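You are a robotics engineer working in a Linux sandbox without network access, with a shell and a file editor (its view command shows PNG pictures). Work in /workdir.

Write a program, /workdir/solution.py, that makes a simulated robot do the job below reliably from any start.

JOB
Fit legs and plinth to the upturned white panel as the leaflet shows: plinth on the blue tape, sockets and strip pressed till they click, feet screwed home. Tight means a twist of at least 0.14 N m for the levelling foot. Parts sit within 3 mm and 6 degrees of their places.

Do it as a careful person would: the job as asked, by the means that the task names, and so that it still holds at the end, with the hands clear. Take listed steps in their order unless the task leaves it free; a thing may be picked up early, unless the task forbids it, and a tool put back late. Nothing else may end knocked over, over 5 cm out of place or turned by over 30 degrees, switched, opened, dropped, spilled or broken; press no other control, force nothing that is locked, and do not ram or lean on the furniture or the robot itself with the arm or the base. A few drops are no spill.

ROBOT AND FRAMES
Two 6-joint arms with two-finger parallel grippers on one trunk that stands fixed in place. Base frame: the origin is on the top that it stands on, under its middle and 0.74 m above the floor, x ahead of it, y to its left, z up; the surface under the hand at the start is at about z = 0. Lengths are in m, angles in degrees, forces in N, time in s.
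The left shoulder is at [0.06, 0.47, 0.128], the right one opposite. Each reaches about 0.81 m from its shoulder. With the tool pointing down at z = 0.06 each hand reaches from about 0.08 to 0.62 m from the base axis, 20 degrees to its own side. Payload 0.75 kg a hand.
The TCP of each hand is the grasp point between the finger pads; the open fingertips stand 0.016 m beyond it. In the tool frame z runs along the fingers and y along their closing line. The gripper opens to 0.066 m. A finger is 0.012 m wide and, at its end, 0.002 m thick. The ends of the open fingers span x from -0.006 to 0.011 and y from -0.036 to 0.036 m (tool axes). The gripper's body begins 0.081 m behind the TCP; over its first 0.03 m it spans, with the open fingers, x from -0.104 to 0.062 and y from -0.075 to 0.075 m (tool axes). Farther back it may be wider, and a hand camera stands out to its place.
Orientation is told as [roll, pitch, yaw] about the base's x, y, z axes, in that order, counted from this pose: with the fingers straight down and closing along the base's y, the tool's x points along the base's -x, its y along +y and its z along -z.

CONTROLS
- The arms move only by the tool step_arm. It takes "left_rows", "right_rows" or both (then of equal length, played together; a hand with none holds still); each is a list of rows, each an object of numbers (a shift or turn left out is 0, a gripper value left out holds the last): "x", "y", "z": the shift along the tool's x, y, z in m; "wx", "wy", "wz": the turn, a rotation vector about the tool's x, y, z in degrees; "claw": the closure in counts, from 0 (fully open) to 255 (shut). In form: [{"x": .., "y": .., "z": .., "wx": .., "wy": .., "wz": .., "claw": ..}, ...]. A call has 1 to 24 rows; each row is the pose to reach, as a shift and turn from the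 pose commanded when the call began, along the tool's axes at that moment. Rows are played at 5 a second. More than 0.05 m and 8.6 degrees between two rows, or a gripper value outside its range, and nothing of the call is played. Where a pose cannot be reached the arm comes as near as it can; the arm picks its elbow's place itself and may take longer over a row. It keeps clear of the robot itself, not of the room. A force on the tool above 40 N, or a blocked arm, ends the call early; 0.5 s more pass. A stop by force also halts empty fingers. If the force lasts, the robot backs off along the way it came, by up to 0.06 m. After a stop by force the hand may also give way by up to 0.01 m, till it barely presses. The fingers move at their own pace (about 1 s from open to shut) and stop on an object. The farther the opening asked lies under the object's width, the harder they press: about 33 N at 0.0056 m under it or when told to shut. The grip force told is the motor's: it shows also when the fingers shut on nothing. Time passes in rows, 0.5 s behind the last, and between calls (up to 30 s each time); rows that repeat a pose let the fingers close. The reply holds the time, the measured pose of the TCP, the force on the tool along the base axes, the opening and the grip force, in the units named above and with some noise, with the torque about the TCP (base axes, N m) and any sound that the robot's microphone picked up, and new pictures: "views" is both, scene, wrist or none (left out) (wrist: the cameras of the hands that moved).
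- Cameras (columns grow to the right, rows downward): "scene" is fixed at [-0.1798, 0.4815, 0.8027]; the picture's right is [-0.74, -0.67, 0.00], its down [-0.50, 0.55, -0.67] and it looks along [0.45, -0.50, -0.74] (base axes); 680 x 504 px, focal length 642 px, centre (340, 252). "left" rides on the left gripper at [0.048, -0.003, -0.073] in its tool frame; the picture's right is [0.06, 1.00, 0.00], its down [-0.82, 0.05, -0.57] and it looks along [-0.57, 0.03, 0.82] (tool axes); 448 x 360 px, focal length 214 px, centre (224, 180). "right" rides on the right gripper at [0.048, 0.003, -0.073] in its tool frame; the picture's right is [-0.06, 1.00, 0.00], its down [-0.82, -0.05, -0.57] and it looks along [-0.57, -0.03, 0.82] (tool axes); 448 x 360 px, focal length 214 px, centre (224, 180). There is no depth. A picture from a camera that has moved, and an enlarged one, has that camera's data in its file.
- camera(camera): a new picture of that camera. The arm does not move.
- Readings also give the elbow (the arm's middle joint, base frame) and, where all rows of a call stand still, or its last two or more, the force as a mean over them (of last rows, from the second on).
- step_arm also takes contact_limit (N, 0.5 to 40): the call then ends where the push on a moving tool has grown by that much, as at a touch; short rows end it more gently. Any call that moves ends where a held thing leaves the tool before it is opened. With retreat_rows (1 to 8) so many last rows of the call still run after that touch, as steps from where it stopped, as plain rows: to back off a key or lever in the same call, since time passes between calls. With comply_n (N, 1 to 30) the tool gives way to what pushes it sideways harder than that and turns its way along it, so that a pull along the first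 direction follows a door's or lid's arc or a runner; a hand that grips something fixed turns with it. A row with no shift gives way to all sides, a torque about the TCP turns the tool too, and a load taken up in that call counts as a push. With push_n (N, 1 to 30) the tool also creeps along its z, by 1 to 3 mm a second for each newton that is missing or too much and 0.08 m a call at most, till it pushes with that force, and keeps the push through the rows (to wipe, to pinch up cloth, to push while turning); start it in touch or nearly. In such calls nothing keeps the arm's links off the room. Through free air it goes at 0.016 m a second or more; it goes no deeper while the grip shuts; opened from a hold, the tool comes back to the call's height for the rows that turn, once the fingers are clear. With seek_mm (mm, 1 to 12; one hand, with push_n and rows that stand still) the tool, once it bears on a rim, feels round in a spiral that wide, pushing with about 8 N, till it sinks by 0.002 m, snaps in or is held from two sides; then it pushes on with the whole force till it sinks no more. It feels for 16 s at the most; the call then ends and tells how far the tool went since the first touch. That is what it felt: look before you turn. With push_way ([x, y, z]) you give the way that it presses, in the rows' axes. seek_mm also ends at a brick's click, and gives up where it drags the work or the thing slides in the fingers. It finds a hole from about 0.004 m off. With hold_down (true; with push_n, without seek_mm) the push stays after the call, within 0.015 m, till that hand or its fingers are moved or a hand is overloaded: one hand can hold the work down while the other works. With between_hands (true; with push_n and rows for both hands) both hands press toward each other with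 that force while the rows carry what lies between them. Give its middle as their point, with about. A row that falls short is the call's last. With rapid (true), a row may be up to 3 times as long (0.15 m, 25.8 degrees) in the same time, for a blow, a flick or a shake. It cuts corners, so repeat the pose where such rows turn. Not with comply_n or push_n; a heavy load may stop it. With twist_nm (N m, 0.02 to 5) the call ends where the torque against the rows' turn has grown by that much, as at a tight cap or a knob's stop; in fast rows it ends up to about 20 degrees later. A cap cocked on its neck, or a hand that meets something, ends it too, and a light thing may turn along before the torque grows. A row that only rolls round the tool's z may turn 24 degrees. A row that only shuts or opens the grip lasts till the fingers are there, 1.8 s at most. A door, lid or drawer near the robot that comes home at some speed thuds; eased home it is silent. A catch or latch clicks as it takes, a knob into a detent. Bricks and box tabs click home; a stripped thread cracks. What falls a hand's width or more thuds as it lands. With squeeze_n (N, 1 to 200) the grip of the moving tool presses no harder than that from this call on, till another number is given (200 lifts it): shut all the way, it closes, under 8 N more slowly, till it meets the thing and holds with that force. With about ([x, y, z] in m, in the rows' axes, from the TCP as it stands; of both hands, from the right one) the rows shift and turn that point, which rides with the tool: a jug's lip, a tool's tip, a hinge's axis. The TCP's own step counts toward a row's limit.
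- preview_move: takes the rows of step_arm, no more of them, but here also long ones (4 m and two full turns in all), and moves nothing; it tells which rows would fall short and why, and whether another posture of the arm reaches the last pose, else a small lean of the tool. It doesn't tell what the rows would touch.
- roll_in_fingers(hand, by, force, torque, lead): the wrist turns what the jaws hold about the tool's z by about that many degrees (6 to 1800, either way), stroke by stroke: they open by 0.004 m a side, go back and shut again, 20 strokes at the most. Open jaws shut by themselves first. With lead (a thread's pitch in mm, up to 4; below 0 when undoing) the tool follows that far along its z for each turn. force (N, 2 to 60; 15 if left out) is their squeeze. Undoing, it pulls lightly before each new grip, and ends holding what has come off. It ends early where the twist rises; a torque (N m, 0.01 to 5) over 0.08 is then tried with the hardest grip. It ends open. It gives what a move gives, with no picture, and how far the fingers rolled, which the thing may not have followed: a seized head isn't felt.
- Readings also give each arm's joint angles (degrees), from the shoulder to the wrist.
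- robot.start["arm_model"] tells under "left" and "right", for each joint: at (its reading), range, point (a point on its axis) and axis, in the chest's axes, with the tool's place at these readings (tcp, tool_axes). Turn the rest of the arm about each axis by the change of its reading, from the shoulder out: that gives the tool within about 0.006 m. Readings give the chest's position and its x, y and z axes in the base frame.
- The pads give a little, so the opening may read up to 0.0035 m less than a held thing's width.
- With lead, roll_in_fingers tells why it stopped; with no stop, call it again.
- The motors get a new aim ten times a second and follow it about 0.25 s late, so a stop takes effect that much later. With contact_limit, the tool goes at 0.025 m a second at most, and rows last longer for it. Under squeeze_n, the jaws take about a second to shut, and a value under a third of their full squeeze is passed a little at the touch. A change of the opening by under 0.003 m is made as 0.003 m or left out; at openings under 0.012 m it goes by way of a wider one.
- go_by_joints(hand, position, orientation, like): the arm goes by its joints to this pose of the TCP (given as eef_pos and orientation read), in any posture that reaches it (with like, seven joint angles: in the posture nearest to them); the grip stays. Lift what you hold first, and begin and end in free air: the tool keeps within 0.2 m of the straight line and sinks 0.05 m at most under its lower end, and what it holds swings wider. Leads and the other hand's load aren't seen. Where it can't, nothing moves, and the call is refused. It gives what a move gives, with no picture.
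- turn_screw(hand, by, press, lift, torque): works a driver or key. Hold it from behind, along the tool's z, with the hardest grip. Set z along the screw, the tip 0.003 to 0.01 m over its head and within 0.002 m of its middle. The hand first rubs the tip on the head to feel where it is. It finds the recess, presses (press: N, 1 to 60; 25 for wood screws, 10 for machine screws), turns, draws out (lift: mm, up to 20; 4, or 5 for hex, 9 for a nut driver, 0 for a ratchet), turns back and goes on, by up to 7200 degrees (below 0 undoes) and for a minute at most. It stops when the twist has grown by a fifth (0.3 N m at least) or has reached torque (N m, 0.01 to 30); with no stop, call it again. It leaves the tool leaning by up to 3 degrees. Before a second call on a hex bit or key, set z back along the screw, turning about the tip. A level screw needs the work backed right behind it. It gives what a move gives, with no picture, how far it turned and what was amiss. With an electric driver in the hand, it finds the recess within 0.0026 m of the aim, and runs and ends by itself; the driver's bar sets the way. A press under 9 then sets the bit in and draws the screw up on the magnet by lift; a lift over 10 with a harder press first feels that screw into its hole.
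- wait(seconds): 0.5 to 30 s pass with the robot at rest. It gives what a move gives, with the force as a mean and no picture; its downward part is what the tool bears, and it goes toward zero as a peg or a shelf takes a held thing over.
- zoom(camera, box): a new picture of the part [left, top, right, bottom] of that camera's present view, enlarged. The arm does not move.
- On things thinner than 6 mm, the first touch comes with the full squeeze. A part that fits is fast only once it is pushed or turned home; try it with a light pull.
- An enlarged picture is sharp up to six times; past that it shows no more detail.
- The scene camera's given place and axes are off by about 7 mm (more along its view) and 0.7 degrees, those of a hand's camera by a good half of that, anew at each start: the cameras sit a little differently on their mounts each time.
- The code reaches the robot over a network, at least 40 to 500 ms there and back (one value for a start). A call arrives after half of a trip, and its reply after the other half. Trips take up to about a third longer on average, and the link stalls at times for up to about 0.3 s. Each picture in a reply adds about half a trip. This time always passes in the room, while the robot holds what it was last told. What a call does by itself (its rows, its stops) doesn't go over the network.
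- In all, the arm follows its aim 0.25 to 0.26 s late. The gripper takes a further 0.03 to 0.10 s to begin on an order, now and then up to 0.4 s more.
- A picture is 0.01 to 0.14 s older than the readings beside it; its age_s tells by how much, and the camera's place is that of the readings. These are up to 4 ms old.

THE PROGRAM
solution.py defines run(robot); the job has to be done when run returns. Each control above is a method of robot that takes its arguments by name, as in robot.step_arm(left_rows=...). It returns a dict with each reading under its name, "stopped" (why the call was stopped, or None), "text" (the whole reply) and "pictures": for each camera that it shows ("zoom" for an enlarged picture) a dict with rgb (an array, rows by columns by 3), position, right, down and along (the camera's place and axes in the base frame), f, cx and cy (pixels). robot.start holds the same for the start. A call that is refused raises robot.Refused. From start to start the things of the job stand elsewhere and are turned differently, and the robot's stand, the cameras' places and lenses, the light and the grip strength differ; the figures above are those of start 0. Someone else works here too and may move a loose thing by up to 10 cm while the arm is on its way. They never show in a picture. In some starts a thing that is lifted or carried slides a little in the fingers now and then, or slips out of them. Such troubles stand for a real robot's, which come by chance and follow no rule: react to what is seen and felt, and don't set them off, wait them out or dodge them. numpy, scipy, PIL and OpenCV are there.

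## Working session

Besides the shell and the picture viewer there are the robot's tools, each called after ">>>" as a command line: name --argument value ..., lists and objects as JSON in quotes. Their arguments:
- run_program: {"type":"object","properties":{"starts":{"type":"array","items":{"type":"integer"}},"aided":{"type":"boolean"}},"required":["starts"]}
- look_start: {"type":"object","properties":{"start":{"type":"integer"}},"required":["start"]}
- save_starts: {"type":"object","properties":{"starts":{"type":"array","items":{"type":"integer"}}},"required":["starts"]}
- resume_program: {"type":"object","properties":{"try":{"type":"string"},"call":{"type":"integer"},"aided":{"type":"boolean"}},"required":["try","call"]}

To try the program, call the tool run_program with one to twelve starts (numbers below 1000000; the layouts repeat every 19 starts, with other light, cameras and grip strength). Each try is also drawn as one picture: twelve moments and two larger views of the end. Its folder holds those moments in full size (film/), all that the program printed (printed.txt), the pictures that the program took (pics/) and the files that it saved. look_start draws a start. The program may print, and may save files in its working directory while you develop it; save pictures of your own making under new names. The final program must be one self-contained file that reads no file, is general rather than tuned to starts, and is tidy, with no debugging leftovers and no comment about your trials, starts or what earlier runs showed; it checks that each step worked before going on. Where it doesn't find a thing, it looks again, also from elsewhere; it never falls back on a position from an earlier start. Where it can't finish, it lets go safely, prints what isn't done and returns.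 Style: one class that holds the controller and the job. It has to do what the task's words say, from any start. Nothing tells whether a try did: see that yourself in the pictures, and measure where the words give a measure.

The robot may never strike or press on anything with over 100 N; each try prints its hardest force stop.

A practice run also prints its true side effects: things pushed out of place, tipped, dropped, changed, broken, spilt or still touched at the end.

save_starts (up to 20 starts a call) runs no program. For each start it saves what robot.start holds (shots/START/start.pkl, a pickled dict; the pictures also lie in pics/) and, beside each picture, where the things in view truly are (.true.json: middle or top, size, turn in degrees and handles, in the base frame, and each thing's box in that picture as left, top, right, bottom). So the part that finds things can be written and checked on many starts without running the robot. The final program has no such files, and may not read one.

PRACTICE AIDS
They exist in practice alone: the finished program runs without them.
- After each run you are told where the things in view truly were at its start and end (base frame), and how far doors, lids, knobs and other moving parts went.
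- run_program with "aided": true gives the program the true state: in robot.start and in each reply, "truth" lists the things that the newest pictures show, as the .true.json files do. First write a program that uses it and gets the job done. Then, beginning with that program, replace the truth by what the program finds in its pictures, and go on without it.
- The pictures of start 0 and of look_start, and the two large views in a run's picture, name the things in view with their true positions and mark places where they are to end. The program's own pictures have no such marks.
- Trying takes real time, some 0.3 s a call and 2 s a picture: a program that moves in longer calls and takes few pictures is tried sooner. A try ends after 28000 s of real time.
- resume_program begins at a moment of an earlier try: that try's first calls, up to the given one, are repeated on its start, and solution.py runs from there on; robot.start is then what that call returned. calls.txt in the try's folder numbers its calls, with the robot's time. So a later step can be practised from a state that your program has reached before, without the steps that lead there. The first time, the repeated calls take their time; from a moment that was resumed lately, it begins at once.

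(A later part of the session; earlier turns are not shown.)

>>> run_program --starts '[0,1,3,5,6,7,8,9,10,17]' --aided true

```text
start 0: the program ran to its end; ended at 2504 s after 1029 calls; force stops 0; side effects: none; picture: runs/024_start0/film.png
truly, at the start (base frame, m): slim unit floor panel middle [0.298, 0.009, 0.009], turned -90.0 degrees; square leg middle [0.264, 0.209, 0.06], turned -89.0 degrees; square leg middle [0.262, -0.185, 0.06], turned -89.0 degrees; square leg middle [0.262, 0.293, 0.06], turned -89.0 degrees; square leg middle [0.263, -0.269, 0.06], turned -89.0 degrees; red plinth collar middle [0.405, -0.183, 0.031], turned -89.0 degrees; red plinth collar middle [0.407, -0.267, 0.031], turned -89.0 degrees; notched green plinth middle [0.299, -0.359, 0.066], turned 1.0 degrees; vent grille middle [0.408, 0.255, 0.045], turned -89.0 degrees; leg socket middle [0.194, 0.207, 0.031], turned -89.0 degrees; levelling foot middle [0.334, 0.211, 0.021], turned -89.0 degrees; leg socket middle [0.192, -0.186, 0.031], turned -89.0 degrees; levelling foot middle [0.332, -0.184, 0.021], turned -89.0 degrees; leg socket middle [0.192, 0.291, 0.031], turned -89.0 degrees; levelling foot middle [0.332, 0.295, 0.021], turned -89.0 degrees; leg socket middle [0.119, -0.212, 0.018], turned -61.0 degrees
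truly, at the end (base frame, m): slim unit floor panel middle [0.295, 0.009, 0.009], turned -90.0 degrees; square leg middle [0.225, 0.099, 0.064], turned -91.0 degrees; square leg middle [0.224, -0.081, 0.064], turned -92.0 degrees; square leg middle [0.365, 0.098, 0.064], turned -91.0 degrees; square leg middle [0.364, -0.082, 0.064], turned -92.0 degrees; red plinth collar middle [0.218, -0.08, 0.055], turned -92.0 degrees; red plinth collar middle [0.219, 0.1, 0.055], turned -91.0 degrees; notched green plinth middle [0.298, -0.409, 0.033], turned 1.0 degrees; vent grille middle [0.408, 0.255, 0.045], turned -89.0 degrees; leg socket middle [0.225, 0.099, 0.027], turned -90.0 degrees; levelling foot middle [0.365, 0.098, 0.1], turned -155.0 degrees; leg socket middle [0.224, -0.081, 0.027], turned -91.0 degrees; levelling foot middle [0.364, -0.082, 0.101], turned -79.0 degrees; leg socket middle [0.365, 0.098, 0.027], turned -91.0 degrees; levelling foot middle [0.225, 0.099, 0.101], turned -127.0 degrees; leg socket middle [0.364, -0.082, 0.027], turned 89.0 degrees
Setback: the right arm has no clear way
Setback: the right arm has no clear way
Setback: no plinth can be reached
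Setback: no plinth can be reached
Setback: no plinth can be reached
Setback: no plinth can be reached
Not fitted: 1 x plinth, 1 x grille, 1 x strip

start 1: the program ran to its end; ended at 1260 s after 693 calls; force stops 0; side effects: none; picture: runs/024_start1/film.png
truly, at the start (base frame, m): slim unit floor panel middle [0.309, -0.052, 0.009], turned -177.0 degrees; square leg middle [0.303, 0.183, 0.06], turned -91.0 degrees; square leg middle [0.302, -0.243, 0.06], turned -92.0 degrees; square leg middle [0.304, 0.267, 0.06], turned -91.0 degrees; square leg middle [0.298, -0.327, 0.06], turned -92.0 degrees; red plinth collar middle [0.445, -0.249, 0.031], turned -92.0 degrees; red plinth collar middle [0.442, -0.333, 0.031], turned -92.0 degrees; notched green plinth middle [0.329, -0.418, 0.066], turned -2.0 degrees; vent grille middle [0.448, 0.223, 0.045], turned -91.0 degrees; leg socket middle [0.192, 0.126, 0.018], turned 155.0 degrees; levelling foot middle [0.375, 0.129, 0.014], turned 160.0 degrees; leg socket middle [0.167, -0.244, 0.018], turned -110.0 degrees; levelling foot middle [0.372, -0.246, 0.021], turned -92.0 degrees; leg socket middle [0.234, 0.268, 0.031], turned -91.0 degrees; levelling foot middle [0.374, 0.266, 0.021], turned -91.0 degrees; leg socket middle [0.228, -0.324, 0.031], turned -92.0 degrees
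truly, at the end (base frame, m): slim unit floor panel middle [0.307, -0.059, 0.009], turned -178.0 degrees; square leg middle [0.214, 0.009, 0.064], turned -89.0 degrees; square leg middle [0.219, -0.131, 0.064], turned 0.0 degrees; square leg middle [0.395, 0.014, 0.064], turned -178.0 degrees; square leg middle [0.399, -0.126, 0.064], turned -89.0 degrees; notched green plinth middle [0.304, 0.047, 0.062], turned -179.0 degrees; vent grille middle [0.305, 0.051, 0.083], turned 1.0 degrees; levelling foot middle [0.395, 0.014, 0.1], turned -171.0 degrees; leg socket middle [0.398, -0.126, 0.027], turned -177.0 degrees; levelling foot middle [0.399, -0.126, 0.1], turned -47.0 degrees; levelling foot middle [0.214, 0.009, 0.1], turned -118.0 degrees; leg socket middle [0.219, -0.131, 0.027], turned -178.0 degrees; levelling foot middle [0.219, -0.131, 0.1], turned -82.0 degrees; plinth sealing strip middle [0.304, 0.051, 0.107], turned 1.0 degrees; pink polishing cloth middle [0.378, 0.508, 0.016], its own corners [[0.252, 0.471, 0.002], [0.348, 0.525, 0.001], [0.47, 0.617, 0.001], [0.434, 0.442, 0.001]], 24% lying open; right leg parts board middle [0.333, -0.332, 0.018], turned -92.0 degrees
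The plinth stands 0.6 mm from its place.
All parts are fitted.

start 3: the program ran to its end; ended at 1646 s after 818 calls; force stops 0; side effects: none; picture: runs/024_start3/film.png
truly, at the start (base frame, m): slim unit floor panel middle [0.327, -0.04, 0.009], turned -84.0 degrees; square leg middle [0.311, 0.165, 0.06], turned -89.0 degrees; square leg middle [0.326, -0.239, 0.06], turned -91.0 degrees; square leg middle [0.309, 0.249, 0.06], turned -89.0 degrees; square leg middle [0.324, -0.323, 0.06], turned -91.0 degrees; red plinth collar middle [0.469, -0.243, 0.031], turned -91.0 degrees; red plinth collar middle [0.467, -0.327, 0.031], turned -91.0 degrees; notched green plinth middle [0.357, -0.414, 0.066], turned -1.0 degrees; vent grille middle [0.455, 0.21, 0.045], turned -89.0 degrees; levelling foot middle [0.381, 0.166, 0.021], turned -89.0 degrees; leg socket middle [0.173, -0.235, 0.019], turned 156.0 degrees; levelling foot middle [0.396, -0.241, 0.021], turned -91.0 degrees; leg socket middle [0.239, 0.247, 0.031], turned -89.0 degrees; levelling foot middle [0.379, 0.25, 0.021], turned -89.0 degrees; leg socket middle [0.254, -0.322, 0.031], turned -91.0 degrees; levelling foot middle [0.394, -0.325, 0.021], turned -91.0 degrees
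truly, at the end (base frame, m): slim unit floor panel middle [0.326, -0.039, 0.009], turned -84.0 degrees; square leg middle [0.387, 0.057, 0.064], turned -85.0 degrees; square leg middle [0.266, -0.136, 0.064], turned 5.0 degrees; square leg middle [0.247, 0.043, 0.064], turned -175.0 degrees; square leg middle [0.405, -0.122, 0.064], turned -85.0 degrees; red plinth collar middle [0.259, -0.136, 0.055], turned -85.0 degrees; red plinth collar middle [0.24, 0.043, 0.055], turned -85.0 degrees; notched green plinth middle [0.221, -0.05, 0.062], turned -84.0 degrees; vent grille middle [0.217, -0.05, 0.083], turned -84.0 degrees; leg socket middle [0.247, 0.043, 0.027], turned -84.0 degrees; levelling foot middle [0.387, 0.057, 0.1], turned -100.0 degrees; leg socket middle [0.266, -0.136, 0.027], turned -84.0 degrees; levelling foot middle [0.405, -0.122, 0.1], turned -66.0 degrees; leg socket middle [0.387, 0.057, 0.027], turned -84.0 degrees; levelling foot middle [0.247, 0.043, 0.1], turned -119.0 degrees; leg socket middle [0.405, -0.122, 0.027], turned 96.0 degrees
Setback: the collar is not where it was
The plinth stands 2.0 mm from its place.
The plinth stands 1.3 mm from its place.
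The plinth stands 0.5 mm from its place.
All parts are fitted.

start 5: the program ran to its end; ended at 1374 s after 737 calls; force stops 0; side effects: none; picture: runs/024_start5/film.png
truly, at the start (base frame, m): slim unit floor panel middle [0.321, -0.032, 0.009], turned -92.0 degrees; square leg middle [0.315, 0.172, 0.06], turned -90.0 degrees; square leg middle [0.319, -0.232, 0.06], turned -89.0 degrees; square leg middle [0.315, 0.256, 0.06], turned -90.0 degrees; square leg middle [0.32, -0.316, 0.06], turned -89.0 degrees; red plinth collar middle [0.462, -0.229, 0.031], turned -89.0 degrees; red plinth collar middle [0.464, -0.313, 0.031], turned -89.0 degrees; notched green plinth middle [0.357, -0.405, 0.066], turned 1.0 degrees; vent grille middle [0.46, 0.214, 0.045], turned -90.0 degrees; leg socket middle [0.245, 0.172, 0.031], turned -90.0 degrees; levelling foot middle [0.385, 0.172, 0.021], turned -90.0 degrees; leg socket middle [0.249, -0.233, 0.031], turned -89.0 degrees; levelling foot middle [0.389, -0.23, 0.021], turned -89.0 degrees; leg socket middle [0.245, 0.256, 0.031], turned -90.0 degrees; levelling foot middle [0.385, 0.256, 0.021], turned -90.0 degrees; leg socket middle [0.177, -0.268, 0.018], turned -49.0 degrees
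truly, at the end (base frame, m): slim unit floor panel middle [0.32, -0.031, 0.009], turned -92.0 degrees; square leg middle [0.253, 0.062, 0.064], turned -92.0 degrees; square leg middle [0.387, -0.123, 0.064], turned -92.0 degrees; square leg middle [0.393, 0.057, 0.064], turned 176.0 degrees; square leg middle [0.247, -0.118, 0.064], turned -2.0 degrees; red plinth collar middle [0.246, 0.062, 0.055], turned -92.0 degrees; notched green plinth middle [0.214, -0.026, 0.062], turned -91.0 degrees; leg socket middle [0.253, 0.062, 0.027], turned -92.0 degrees; levelling foot middle [0.393, 0.057, 0.1], turned -144.0 degrees; levelling foot middle [0.387, -0.123, 0.1], turned -62.0 degrees; leg socket middle [0.393, 0.057, 0.027], turned -92.0 degrees; leg socket middle [0.387, -0.123, 0.027], turned -91.0 degrees; levelling foot middle [0.247, -0.118, 0.1], turned 18.0 degrees; plinth sealing strip middle [0.21, -0.026, 0.107], turned -91.0 degrees; pink polishing cloth middle [0.378, 0.508, 0.016], its own corners [[0.252, 0.471, 0.002], [0.348, 0.525, 0.001], [0.47, 0.617, 0.001], [0.434, 0.442, 0.001]], 24% lying open; right leg parts board middle [0.355, -0.319, 0.018], turned -89.0 degrees
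The plinth stands 1.9 mm from its place.
The plinth stands 1.0 mm from its place.
All parts are fitted.

start 6: the program ran to its end; ended at 1714 s after 748 calls; force stops 0; side effects: none; picture: runs/024_start6/film.png
truly, at the start (base frame, m): slim unit floor panel middle [0.346, -0.028, 0.009], turned 93.0 degrees; square leg middle [0.323, 0.169, 0.06], turned -89.0 degrees; square leg middle [0.315, -0.232, 0.06], turned -90.0 degrees; square leg middle [0.323, 0.253, 0.06], turned -89.0 degrees; square leg middle [0.315, -0.316, 0.06], turned -90.0 degrees; red plinth collar middle [0.458, -0.232, 0.031], turned -90.0 degrees; red plinth collar middle [0.458, -0.316, 0.031], turned -90.0 degrees; notched green plinth middle [0.35, -0.406, 0.066], turned 0.0 degrees; vent grille middle [0.468, 0.212, 0.045], turned -89.0 degrees; leg socket middle [0.253, 0.168, 0.031], turned -89.0 degrees; levelling foot middle [0.393, 0.17, 0.021], turned -89.0 degrees; leg socket middle [0.171, -0.222, 0.019], turned -66.0 degrees; levelling foot middle [0.385, -0.232, 0.021], turned -90.0 degrees; leg socket middle [0.253, 0.252, 0.031], turned -89.0 degrees; levelling foot middle [0.393, 0.254, 0.021], turned -89.0 degrees; leg socket middle [0.172, -0.294, 0.018], turned 78.0 degrees
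truly, at the end (base frame, m): slim unit floor panel middle [0.343, -0.026, 0.009], turned 93.0 degrees; square leg middle [0.269, 0.06, 0.064], turned -89.0 degrees; square leg middle [0.278, -0.12, 0.064], turned -89.0 degrees; square leg middle [0.41, 0.067, 0.064], turned -177.0 degrees; square leg middle [0.418, -0.113, 0.064], turned -86.0 degrees; red plinth collar middle [0.425, -0.112, 0.055], turned 94.0 degrees; red plinth collar middle [0.417, 0.067, 0.055], turned 93.0 degrees; notched green plinth middle [0.45, -0.021, 0.062], turned 93.0 degrees; vent grille middle [0.453, -0.021, 0.083], turned -87.0 degrees; levelling foot middle [0.41, 0.067, 0.1], turned -108.0 degrees; leg socket middle [0.278, -0.12, 0.027], turned -87.0 degrees; levelling foot middle [0.418, -0.113, 0.1], turned -76.0 degrees; leg socket middle [0.409, 0.067, 0.027], turned -87.0 degrees; levelling foot middle [0.269, 0.06, 0.101], turned -110.0 degrees; leg socket middle [0.418, -0.113, 0.027], turned -88.0 degrees; levelling foot middle [0.278, -0.12, 0.1], turned -85.0 degrees
The plinth stands 2.4 mm from its place.
The plinth stands 1.1 mm from its place.
All parts are fitted.

start 7: the program ran to its end; ended at 1824 s after 889 calls; force stops 0; side effects: none; picture: runs/024_start7/film.png
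truly, at the start (base frame, m): slim unit floor panel middle [0.338, -0.039, 0.009], turned -94.0 degrees; square leg middle [0.316, 0.166, 0.06], turned -88.0 degrees; square leg middle [0.315, -0.232, 0.06], turned -90.0 degrees; square leg middle [0.313, 0.25, 0.06], turned -88.0 degrees; square leg middle [0.315, -0.316, 0.06], turned -90.0 degrees; red plinth collar middle [0.458, -0.232, 0.031], turned -90.0 degrees; red plinth collar middle [0.458, -0.316, 0.031], turned -90.0 degrees; notched green plinth middle [0.35, -0.406, 0.066], turned 0.0 degrees; vent grille middle [0.459, 0.213, 0.045], turned -88.0 degrees; leg socket middle [0.246, 0.164, 0.031], turned -88.0 degrees; leg socket middle [0.166, -0.261, 0.019], turned -62.0 degrees; levelling foot middle [0.385, -0.232, 0.021], turned -90.0 degrees; leg socket middle [0.243, 0.247, 0.031], turned -88.0 degrees; levelling foot middle [0.383, 0.252, 0.021], turned -88.0 degrees; leg socket middle [0.245, -0.316, 0.031], turned -90.0 degrees; levelling foot middle [0.385, -0.316, 0.021], turned -90.0 degrees
truly, at the end (base frame, m): slim unit floor panel middle [0.337, -0.038, 0.009], turned -94.0 degrees; square leg middle [0.413, 0.048, 0.064], turned -95.0 degrees; square leg middle [0.402, -0.132, 0.064], turned -4.0 degrees; notched green plinth middle [0.23, -0.032, 0.062], turned -93.0 degrees; vent grille middle [0.227, -0.032, 0.083], turned -93.0 degrees; levelling foot middle [0.272, 0.056, 0.1], turned -156.0 degrees; levelling foot middle [0.402, -0.132, 0.1], turned -83.0 degrees; levelling foot middle [0.413, 0.048, 0.1], turned -94.0 degrees; leg socket middle [0.402, -0.132, 0.027], turned 87.0 degrees; levelling foot middle [0.262, -0.123, 0.101], turned -78.0 degrees; plinth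 sealing strip middle [0.227, -0.032, 0.107], turned 87.0 degrees; pink polishing cloth middle [0.378, 0.507, 0.016], its own corners [[0.252, 0.471, 0.002], [0.348, 0.524, 0.001], [0.471, 0.617, 0.001], [0.434, 0.442, 0.001]], 24% lying open; right leg parts board middle [0.35, -0.32, 0.018], turned -90.0 degrees; left leg parts board middle [0.348, 0.255, 0.02], turned -88.0 degrees; orange crew t-shirt middle [0.602, 0.462, 0.044], its own corners (two of the hem, then the upper outer ends) [[0.508, 0.455, 0.004], [0.613, 0.481, 0.002], [0.521, 0.334, 0.012], [0.533, 0.522, 0.001]], the middle of its top edge [0.712, 0.431, 0.004], 12% lying open
Setback: no strip can be reached
Setback: no strip can be reached
Setback: no strip can be reached
Setback: no strip can be reached
Setback: no strip can be reached
The plinth stands 1.2 mm from its place.
All parts are fitted.

start 8: the program ran to its end; ended at 1687 s after 855 calls; force stops 0; side effects: none; picture: runs/024_start8/film.png
truly, at the start (base frame, m): slim unit floor panel middle [0.33, -0.03, 0.009], turned -90.0 degrees; square leg middle [0.314, 0.165, 0.06], turned -85.0 degrees; square leg middle [0.315, -0.232, 0.06], turned -90.0 degrees; square leg middle [0.307, 0.248, 0.06], turned -85.0 degrees; square leg middle [0.315, -0.316, 0.06], turned -90.0 degrees; red plinth collar middle [0.458, -0.232, 0.031], turned -90.0 degrees; red plinth collar middle [0.458, -0.316, 0.031], turned -90.0 degrees; notched green plinth middle [0.35, -0.406, 0.066], turned 0.0 degrees; vent grille middle [0.455, 0.219, 0.045], turned -85.0 degrees; leg socket middle [0.244, 0.159, 0.031], turned -85.0 degrees; levelling foot middle [0.384, 0.17, 0.021], turned -85.0 degrees; leg socket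 middle [0.18, -0.235, 0.018], turned -102.0 degrees; levelling foot middle [0.385, -0.232, 0.021], turned -90.0 degrees; leg socket middle [0.237, 0.242, 0.031], turned -85.0 degrees; levelling foot middle [0.377, 0.254, 0.021], turned -85.0 degrees; leg socket middle [0.245, -0.316, 0.031], turned -90.0 degrees
truly, at the end (base frame, m): slim unit floor panel middle [0.328, -0.031, 0.009], turned -91.0 degrees; square leg middle [0.259, 0.059, 0.064], turned -90.0 degrees; square leg middle [0.257, -0.121, 0.064], turned 1.0 degrees; square leg middle [0.399, 0.058, 0.064], turned -92.0 degrees; square leg middle [0.398, -0.122, 0.064], turned -2.0 degrees; red plinth collar middle [0.251, -0.121, 0.055], turned -89.0 degrees; red plinth collar middle [0.252, 0.059, 0.055], turned -90.0 degrees; notched green plinth middle [0.222, -0.031, 0.062], turned -90.0 degrees; vent grille middle [0.218, -0.031, 0.083], turned -91.0 degrees; leg socket middle [0.259, 0.06, 0.027], turned 89.0 degrees; levelling foot middle [0.399, 0.058, 0.1], turned -144.0 degrees; leg socket middle [0.398, -0.122, 0.027], turned 89.0 degrees; levelling foot middle [0.398, -0.122, 0.1], turned -63.0 degrees; leg socket middle [0.399, 0.058, 0.027], turned -91.0 degrees; levelling foot middle [0.259, 0.059, 0.1], turned -134.0 degrees; leg socket middle [0.258, -0.12, 0.027], turned 90.0 degrees
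Setback: the panel was not found
The plinth stands 1.5 mm from its place.
The plinth stands 1.5 mm from its place.
The plinth stands 0.9 mm from its place.
All parts are fitted.

start 9: the program ran to its end; ended at 1451 s after 726 calls; force stops 0; side effects: none; picture: runs/024_start9/film.png
truly, at the start (base frame, m): slim unit floor panel middle [0.324, -0.037, 0.009], turned -94.0 degrees; square leg middle [0.309, 0.172, 0.06], turned -94.0 degrees; square leg middle [0.313, -0.239, 0.06], turned -94.0 degrees; square leg middle [0.315, 0.256, 0.06], turned -94.0 degrees; square leg middle [0.308, -0.323, 0.06], turned -94.0 degrees; red plinth collar middle [0.457, -0.248, 0.031], turned -94.0 degrees; red plinth collar middle [0.451, -0.332, 0.031], turned -94.0 degrees; notched green plinth middle [0.338, -0.415, 0.066], turned -4.0 degrees; vent grille middle [0.457, 0.205, 0.045], turned -94.0 degrees; leg socket middle [0.24, 0.177, 0.031], turned -94.0 degrees; levelling foot middle [0.379, 0.168, 0.021], turned -94.0 degrees; leg socket middle [0.244, -0.235, 0.031], turned -94.0 degrees; levelling foot middle [0.383, -0.244, 0.021], turned -94.0 degrees; leg socket middle [0.245, 0.261, 0.031], turned -94.0 degrees; levelling foot middle [0.385, 0.252, 0.021], turned -94.0 degrees; leg socket middle [0.168, -0.321, 0.018], turned 55.0 degrees
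truly, at the end (base frame, m): slim unit floor panel middle [0.321, -0.037, 0.009], turned -95.0 degrees; square leg middle [0.259, 0.059, 0.064], turned -95.0 degrees; square leg middle [0.383, -0.133, 0.064], turned -7.0 degrees; square leg middle [0.399, 0.046, 0.064], turned 173.0 degrees; square leg middle [0.243, -0.12, 0.064], turned -5.0 degrees; red plinth collar middle [0.236, -0.119, 0.055], turned -95.0 degrees; red plinth collar middle [0.252, 0.061, 0.055], turned -95.0 degrees; notched green plinth middle [0.215, -0.027, 0.062], turned -95.0 degrees; vent grille middle [0.211, -0.027, 0.083], turned -95.0 degrees; leg socket middle [0.26, 0.059, 0.027], turned -95.0 degrees; levelling foot middle [0.399, 0.046, 0.1], turned -127.0 degrees; leg socket middle [0.243, -0.12, 0.027], turned -95.0 degrees; levelling foot middle [0.383, -0.133, 0.1], turned -106.0 degrees; leg socket middle [0.399, 0.046, 0.027], turned -95.0 degrees; levelling foot middle [0.259, 0.059, 0.1], turned -112.0 degrees; leg socket middle [0.383, -0.133, 0.027], turned -96.0 degrees
The plinth stands 1.6 mm from its place.
The plinth stands 1.0 mm from its place.
All parts are fitted.

start 10: the program ran to its end; ended at 1680 s after 824 calls; force stops 0; side effects: none; picture: runs/024_start10/film.png
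truly, at the start (base frame, m): slim unit floor panel middle [0.291, 0.016, 0.009], turned -96.0 degrees; square leg middle [0.256, 0.225, 0.06], turned -94.0 degrees; square leg middle [0.265, -0.182, 0.06], turned -90.0 degrees; square leg middle [0.262, 0.309, 0.06], turned -94.0 degrees; square leg middle [0.265, -0.266, 0.06], turned -90.0 degrees; red plinth collar middle [0.408, -0.182, 0.031], turned -90.0 degrees; red plinth collar middle [0.408, -0.266, 0.031], turned -90.0 degrees; notched green plinth middle [0.3, -0.356, 0.066], turned 0.0 degrees; vent grille middle [0.404, 0.258, 0.045], turned -94.0 degrees; leg socket middle [0.187, 0.229, 0.031], turned -94.0 degrees; levelling foot middle [0.326, 0.221, 0.021], turned -94.0 degrees; leg socket middle [0.195, -0.182, 0.031], turned -90.0 degrees; levelling foot middle [0.335, -0.182, 0.021], turned -90.0 degrees; leg socket middle [0.192, 0.313, 0.031], turned -94.0 degrees; levelling foot middle [0.332, 0.304, 0.021], turned -94.0 degrees; leg socket middle [0.135, -0.201, 0.019], turned 82.0 degrees
truly, at the end (base frame, m): slim unit floor panel middle [0.291, 0.017, 0.009], turned -95.0 degrees; square leg middle [0.23, 0.113, 0.064], turned -96.0 degrees; square leg middle [0.369, 0.1, 0.064], turned 174.0 degrees; red plinth collar middle [0.223, 0.114, 0.055], turned -97.0 degrees; notched green plinth middle [0.31, -0.421, 0.029], turned 0.0 degrees; vent grille middle [0.404, 0.258, 0.045], turned -94.0 degrees; leg socket middle [0.23, 0.113, 0.027], turned -96.0 degrees; levelling foot middle [0.369, 0.1, 0.1], turned -136.0 degrees; levelling foot middle [0.352, -0.08, 0.1], turned -68.0 degrees; leg socket middle [0.369, 0.1, 0.027], turned -96.0 degrees; levelling foot middle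 [0.23, 0.113, 0.1], turned -121.0 degrees; levelling foot middle [0.213, -0.067, 0.1], turned -83.0 degrees; plinth sealing strip middle [0.303, 0.4, 0.041], turned -4.0 degrees; pink polishing cloth middle [0.328, 0.557, 0.016], its own corners [[0.202, 0.521, 0.002], [0.298, 0.574, 0.001], [0.421, 0.667, 0.001], [0.385, 0.492, 0.001]], 24% lying open; left leg parts board middle [0.297, 0.311, 0.02], turned -94.0 degrees; right leg parts board middle [0.3, -0.27, 0.018], turned -90.0 degrees
Setback: the right arm has no clear way
Setback: the right arm has no clear way
Setback: no plinth can be reached
Setback: no plinth can be reached
Setback: no plinth can be reached
Setback: no plinth can be reached
Not fitted: 1 x plinth, 1 x grille, 1 x strip

start 17: the program ran to its end; ended at 1479 s after 749 calls; force stops 0; side effects: none; picture: runs/024_start17/film.png
truly, at the start (base frame, m): slim unit floor panel middle [0.348, -0.088, 0.009], turned -92.0 degrees; square leg middle [0.318, 0.125, 0.06], turned -90.0 degrees; square leg middle [0.315, -0.282, 0.06], turned -90.0 degrees; square leg middle [0.318, 0.209, 0.06], turned -90.0 degrees; square leg middle [0.315, -0.366, 0.06], turned -90.0 degrees; red plinth collar middle [0.458, -0.282, 0.031], turned -90.0 degrees; red plinth collar middle [0.458, -0.366, 0.031], turned -90.0 degrees; notched green plinth middle [0.35, -0.456, 0.066], turned 0.0 degrees; vent grille middle [0.463, 0.167, 0.045], turned -90.0 degrees; leg socket middle [0.248, 0.125, 0.031], turned -90.0 degrees; levelling foot middle [0.388, 0.125, 0.021], turned -90.0 degrees; leg socket middle [0.245, -0.282, 0.031], turned -90.0 degrees; levelling foot middle [0.385, -0.282, 0.021], turned -90.0 degrees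; levelling foot middle [0.388, 0.209, 0.021], turned -90.0 degrees; leg socket middle [0.177, -0.375, 0.019], turned -115.0 degrees; levelling foot middle [0.385, -0.366, 0.021], turned -90.0 degrees
truly, at the end (base frame, m): slim unit floor panel middle [0.345, -0.087, 0.009], turned -92.0 degrees; square leg middle [0.279, 0.006, 0.064], turned -94.0 degrees; square leg middle [0.272, -0.174, 0.064], turned -3.0 degrees; square leg middle [0.418, 0.001, 0.064], turned 177.0 degrees; square leg middle [0.412, -0.18, 0.064], turned -92.0 degrees; red plinth collar middle [0.265, -0.173, 0.055], turned -93.0 degrees; red plinth collar middle [0.272, 0.007, 0.055], turned -93.0 degrees; notched green plinth middle [0.239, -0.082, 0.062], turned -92.0 degrees; vent grille middle [0.236, -0.082, 0.083], turned 88.0 degrees; leg socket middle [0.279, 0.006, 0.027], turned -92.0 degrees; levelling foot middle [0.279, 0.006, 0.1], turned -143.0 degrees; leg socket middle [0.272, -0.174, 0.027], turned -93.0 degrees; levelling foot middle [0.412, -0.18, 0.1], turned -74.0 degrees; leg socket middle [0.419, 0.001, 0.027], turned -93.0 degrees; levelling foot middle [0.418, 0.001, 0.101], turned -84.0 degrees; leg socket middle [0.412, -0.179, 0.027], turned -92.0 degrees
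The plinth stands 2.1 mm from its place.
The plinth stands 0.9 mm from its place.
All parts are fitted.
```

```bash
cd /workdir && ls && wc -l src/* && ls runs | tail -30
```

```text
mk.py
pics
runs
shots
solution.py
src
start0
tmp
  181 src/a_geo.py
  141 src/b_parts.py
  342 src/c_vis.py
   89 src/d_arm.py
  108 src/d_hand.py
   28 src/e_class.py
  177 src/f_0move.py
   97 src/f_1cal.py
  104 src/f_2search.py
   64 src/f_3plan.py
   76 src/f_4pick.py
  208 src/f_5fit.py
  118 src/f_6job.py
  102 src/x_dev.py
    4 src/y_exp.py
 1839 total
015_start2
016_start1
016_start18
016_start2
017_start2
018_start1
019_start2
020_start2
021_start1
021_start18
021_start4
022_start4
023_start1
023_start11
023_start15
023_start17
023_start18
023_start2
023_start4
023_start6
024_start0
024_start1
024_start10
024_start17
024_start3
024_start5
024_start6
024_start7
024_start8
024_start9
```

```bash
cd /workdir && cat src/e_class.py src/f_0move.py
```

```text
class Assembler:
    """The controller of both arms, and the job."""

    def __init__(self, robot):
        self.robot, self.troubles = robot, (RuntimeError, ValueError, robot.Refused)
        self.arms = {name: make_arm(robot.start, name) for name in ("left", "right")}
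        self.read(robot.start)
        for name, arm in self.arms.items():
            picture = robot.start["pictures"][name]
            axes = Rotation.from_matrix(np.c_[picture["right"], picture["down"], picture["along"]])
            camera = pose(picture["position"], axes.as_matrix())
            arm.given_mount = arm.mount = inv(forward(arm, arm.q)) @ camera
        self.panel, self.furniture, self.parts, self.bare_spots = None, [], [], None
        self.reply, self.clicked, self.unsure, self.surveys, self.setbacks = robot.start, False, True, 0, 0

    def read(self, reply):
        """Takes each arm's joint angles from a reply, sharpened by its tool pose."""
        weights = np.array([8, 8, 8, 1, 1, 1.0])
        for name, arm in self.arms.items():
            q = np.radians(reply[name + "_joint angles"])[JOINTS] * arm.signs
            turn = Rotation.from_euler("xyz", reply[name + "_orientation"], degrees=True)
            T, J = forward(arm, q), jacobian(arm, q) * weights[:, None]
            miss = np.r_[reply[name + "_eef_pos"] - T[:3, 3],
                         Rotation.from_matrix(turn.as_matrix() @ FLIP @ T[:3, :3].T).as_rotvec()]
            arm.q = q + np.linalg.solve(J.T @ J + np.eye(6), J.T @ (weights * miss))
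            arm.width, arm.force = reply[name + "_grip_width"], np.array(reply[name + "_contact_force"])

    def call(self, control, **arguments):
        """Uses a control, and returns why it was stopped, if it was."""
        self.reply = getattr(self.robot, control)(**arguments)
        if "left_eef_pos" in self.reply:
            self.read(self.reply)
        self.clicked |= any(sound in line for line in self.reply["text"].splitlines()
                            if line.startswith("heard") for sound in ("snap", "click"))
        return self.reply.get("stopped")

    # ------------------------------------------------------------ moving

    def jump(self, arm, q):
        """Goes to joint angles outright, after which the pose that rows count from is known."""
        arm.aim = q - friction(arm, q)[0]
        T = forward(arm, arm.aim)
        angles = Rotation.from_matrix(T[:3, :3] @ FLIP).as_euler("xyz", degrees=True)
        self.call("go_by_joints", hand=arm.name, position=T[:3, 3].tolist(), orientation=angles.tolist(),
                  like=np.insert(arm.aim * arm.signs / DEG, 2, 0).tolist())

    def play(self, arm, aims, opening=None, **options):
        """Plays joint aims as rows, halving the steps that are too long for one."""
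        claw = {} if opening is None else {"claw": 255 * float(np.clip(1 - opening / FULL_OPENING, 0, 1))}
        aims = list(aims)
        while aims:
            start, last, rows = forward(arm, arm.aim), np.zeros(6), []
            while aims and len(rows) < 24 and np.linalg.norm(last[3:]) < 150:
                row = (diff(start, forward(arm, aims[0])) / [1, 1, 1, DEG, DEG, DEG]).round(7)
                turn = 8.4 if row[:5].any() or last[:5].any() else 23
                if np.linalg.norm((row - last)[:3]) > 0.048 or np.linalg.norm((row - last)[3:]) > turn:
                    aims.insert(0, (arm.aim + aims[0]) / 2)
                else:
                    arm.aim, last = aims.pop(0), row
                    rows.append(dict(zip(("x", "y", "z", "wx", "wy", "wz"), row.tolist()), **claw))
            stop = self.call("step_arm", **{arm.name + "_rows": rows}, **options)
            if stop:
                self.jump(arm, arm.q)
            if arm.load and arm.width < arm.grip - 4 * MM:
                self.forget(arm.load)
                part, arm.load = arm.load, None
                raise RuntimeError("the %s slipped out of the fingers" % part.kind.name)
            if stop:
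                return stop
        return None

    def follow(self, arm, path, opening=None, **options):
        """Moves through joint angles, leading each joint by its friction, and then lets it rest."""
        path = np.array(path)
        sag, band = friction(arm, path)
        lead = band * np.clip(np.diff(np.vstack([arm.q, path]), axis=0) * len(path) / (0.2 * DEG), -1, 1)
        aims = path - sag + lead
        return self.play(arm, [*aims, aims[-1], aims[-1] - lead[-1]], opening, **options)

    def tool(self, arm):
        return tool_at(arm, arm.q)

    def glide(self, arm, goal, opening=None, pace=12 * MM, **options):
        """Moves the tool in a straight line, slowing toward its end."""
        start = self.tool(arm)
        step = diff(start, goal)
        count = int(max(np.linalg.norm(step[:3]) / pace, np.linalg.norm(step[3:]) / (6 * DEG)) * 1.5) + 1
        shares = 1 - np.linspace(1, 0, count + 1)[1:] ** 1.5
        path = joints_for(arm, np.array([bump(start, share * step) for share in shares]))
        if not np.isfinite(path).all() or np.abs(np.diff(np.vstack([arm.q, path]), axis=0)).max() > 1:
            raise RuntimeError("a pose is out of the %s arm's reach" % arm.name)
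        return self.follow(arm, path, opening, **options)

    def align(self, arm, goal, point, tolerance, reach=0.02, sinking=False):
        """Nudges the tool till a point on it, and things within reach of that, are on their goal.

        Every joint that moves scatters a little while the others stick, so as few as possible move.
        If sinking, the shoulder's turn that follows is reckoned in. Returns the miss that is left.
        """
        weights = np.array([1, 1, 1 if sinking else 0.5, 0.04, 0.04, reach])
        free = [1] if sinking else []
        choices = [list(joints) for n in range(1, 5)
                   for joints in combinations(sorted(set(range(6)) - set(free)), n)]
        for attempt in range(9):
            now = self.tool(arm) @ pose(point)
            error = weights * np.kron(np.eye(2), now[:3, :3]).dot(diff(now, goal @ pose(point)))
            J = jacobian(arm, arm.q + arm.offset)
            J[:3] += np.cross(J[3:].T, now[:3, :3] @ point).T
            J *= weights[:, None]

            def outcome(joints):
                turns = np.linalg.lstsq(J[:, joints + free], error, rcond=None)[0]
                left = ((error - J[:, joints + free] @ turns) ** 2).sum()
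                return left + ((J[:, joints] * 0.05 * DEG) ** 2).sum(), joints, turns[:len(joints)]

            miss = np.sqrt(outcome([])[0])
            if miss < tolerance * MM * (1 + 0.1 * attempt) or attempt == 8:
                return miss
            _, joints, turns = min(map(outcome, choices), key=lambda result: result[0])
            self.nudge(arm, joints, turns)

    def nudge(self, arm, joints, turns):
        """Turns some joints a little, and learns from that how far they must be led."""
        start, (sag, band), way = arm.q, friction(arm, arm.q), (turns > 0).astype(int)
        rest = start - sag
        rest[joints] += turns
        push = rest.copy()
        push[joints] += np.sign(turns) * (band[joints] + arm.lead[way, joints])
        self.play(arm, [push, push, rest])
        gone = (arm.q - start)[joints] * np.sign(turns)
        arm.lead[way, joints] += np.clip(0.4 * (np.abs(turns) - gone), -0.1 * DEG, 0.1 * DEG)
        arm.lead[way, joints] += 0.04 * DEG * (gone < 0.03 * DEG)

    def sink(self, arm, distance):
        """Lowers the tool by the shoulder alone, on an arc from which it cannot stray."""
        start, (sag, band), shoulder = arm.q, friction(arm, arm.q), np.eye(6)[1]
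        turn = -distance / jacobian(arm, start)[2, 1]
        aims = [start - sag + shoulder * (np.sign(turn) * (band + 0.2 * DEG) + share * turn)
                for share in np.r_[np.linspace(0, 1, 2 + int(min(abs(distance) / (2 * MM), 5))), 1, 1]]
        return self.play(arm, aims + [start - sag + shoulder * turn])

    def route(self, arm, goal, heights):
        """Joint angles along a way that clears a height map: up, across, and down again."""
        if arm.load:
            points = np.vstack([HAND + HAND_SLIDE * arm.width, apply(inv(arm.grasp), arm.load.kind.skin)])
        else:
            points = HAND + HAND_SLIDE * FULL_OPENING

        def line(a, b):
            step = diff(forward(arm, a), forward(arm, b))
            count = max(np.linalg.norm(step[:3]) / 0.01, np.abs(b - a).max() / (2 * DEG))
            return np.linspace(a, b, int(count) + 2)

        def clear(a, b):
            return headroom(heights, apply(tool_at(arm, line(a, b)), points)).min() > 0

        def rises(q):
            swung = [q - np.eye(6)[1] * angle * DEG for angle in (0, 2, 4, 7, 10, 14, 19, 25)]
            straight = [joints_for(arm, lifted(tool_at(arm, q), height)) for height in (0.03, 0.06, 0.09, 0.13)]
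            return [up for up in swung + [up for up in straight if np.isfinite(strain(arm, up))] if clear(up, up)]

        def length(way):
            return sum(np.abs((b - a) * [2, 4, 2, 1, 1, 0.7]).max() for a, b in zip(way, way[1:]))

        rng = np.random.default_rng(0)
        vias = [joints_for(arm, tool_pose(rng.uniform((0.15, -0.4, 0.18), (0.4, 0.4, 0.33)),
                                          rng.uniform(-180, 180))) for _ in range(80)]
        vias = [q for q in vias if np.isfinite(strain(arm, q))]
        ends = list(product(rises(arm.q), rises(goal)))
        ways = sorted(([arm.q, a, b, goal] for a, b in ends), key=length)
        ways += sorted(([arm.q, a, via, b, goal] for a, b in ends[::3] for via in vias), key=length)[:300]
        for way in ways:
            if all(clear(a, b) for a, b in zip(way[1:-2], way[2:-1])):
                fine = np.vstack([line(a, b)[1:] for a, b in zip(way, way[1:]) if (a != b).any()])
                return [*fine[3:-4:4], *fine[-4::2][:2], goal]
        return None

    def travel(self, arm, goal, opening=None, above=0.0):
        """Takes a hand through free air to a tool pose, or as far above it as the shoulder lifts it.

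        Where it can, it keeps higher than any part stands, since one may have been moved.
        """
        target, maps = joints_for(arm, goal), self.maps(arm.load)
        if not np.isfinite(target).all():
            raise RuntimeError("a pose is out of the %s arm's reach" % arm.name)
        target[1] += above / jacobian(arm, target)[2, 1]
        path = (self.route(arm, target, np.maximum(maps[3], 0.115)) or self.route(arm, target, maps[3])
                or self.route(arm, target, maps[2]))
        if not path:
            raise RuntimeError("the %s arm has no clear way" % arm.name)
        if self.follow(arm, path, opening):
            raise RuntimeError("the %s arm was stopped on its way" % arm.name)

    def park(self, arm):
        """Takes a hand out of the other's way, high over its own side."""
        if not self.furniture:
            self.jump(arm, inverse(arm, rest_pose(arm)))
        elif np.linalg.norm(diff(self.tool(arm), rest_pose(arm))[:3]) > 0.03:
            self.travel(arm, rest_pose(arm))

    def maps(self, without=None):
        things = self.furniture + [part for part in self.parts if part is not without]
        return height_maps(things + [make_part(PANEL, self.panel)])
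```

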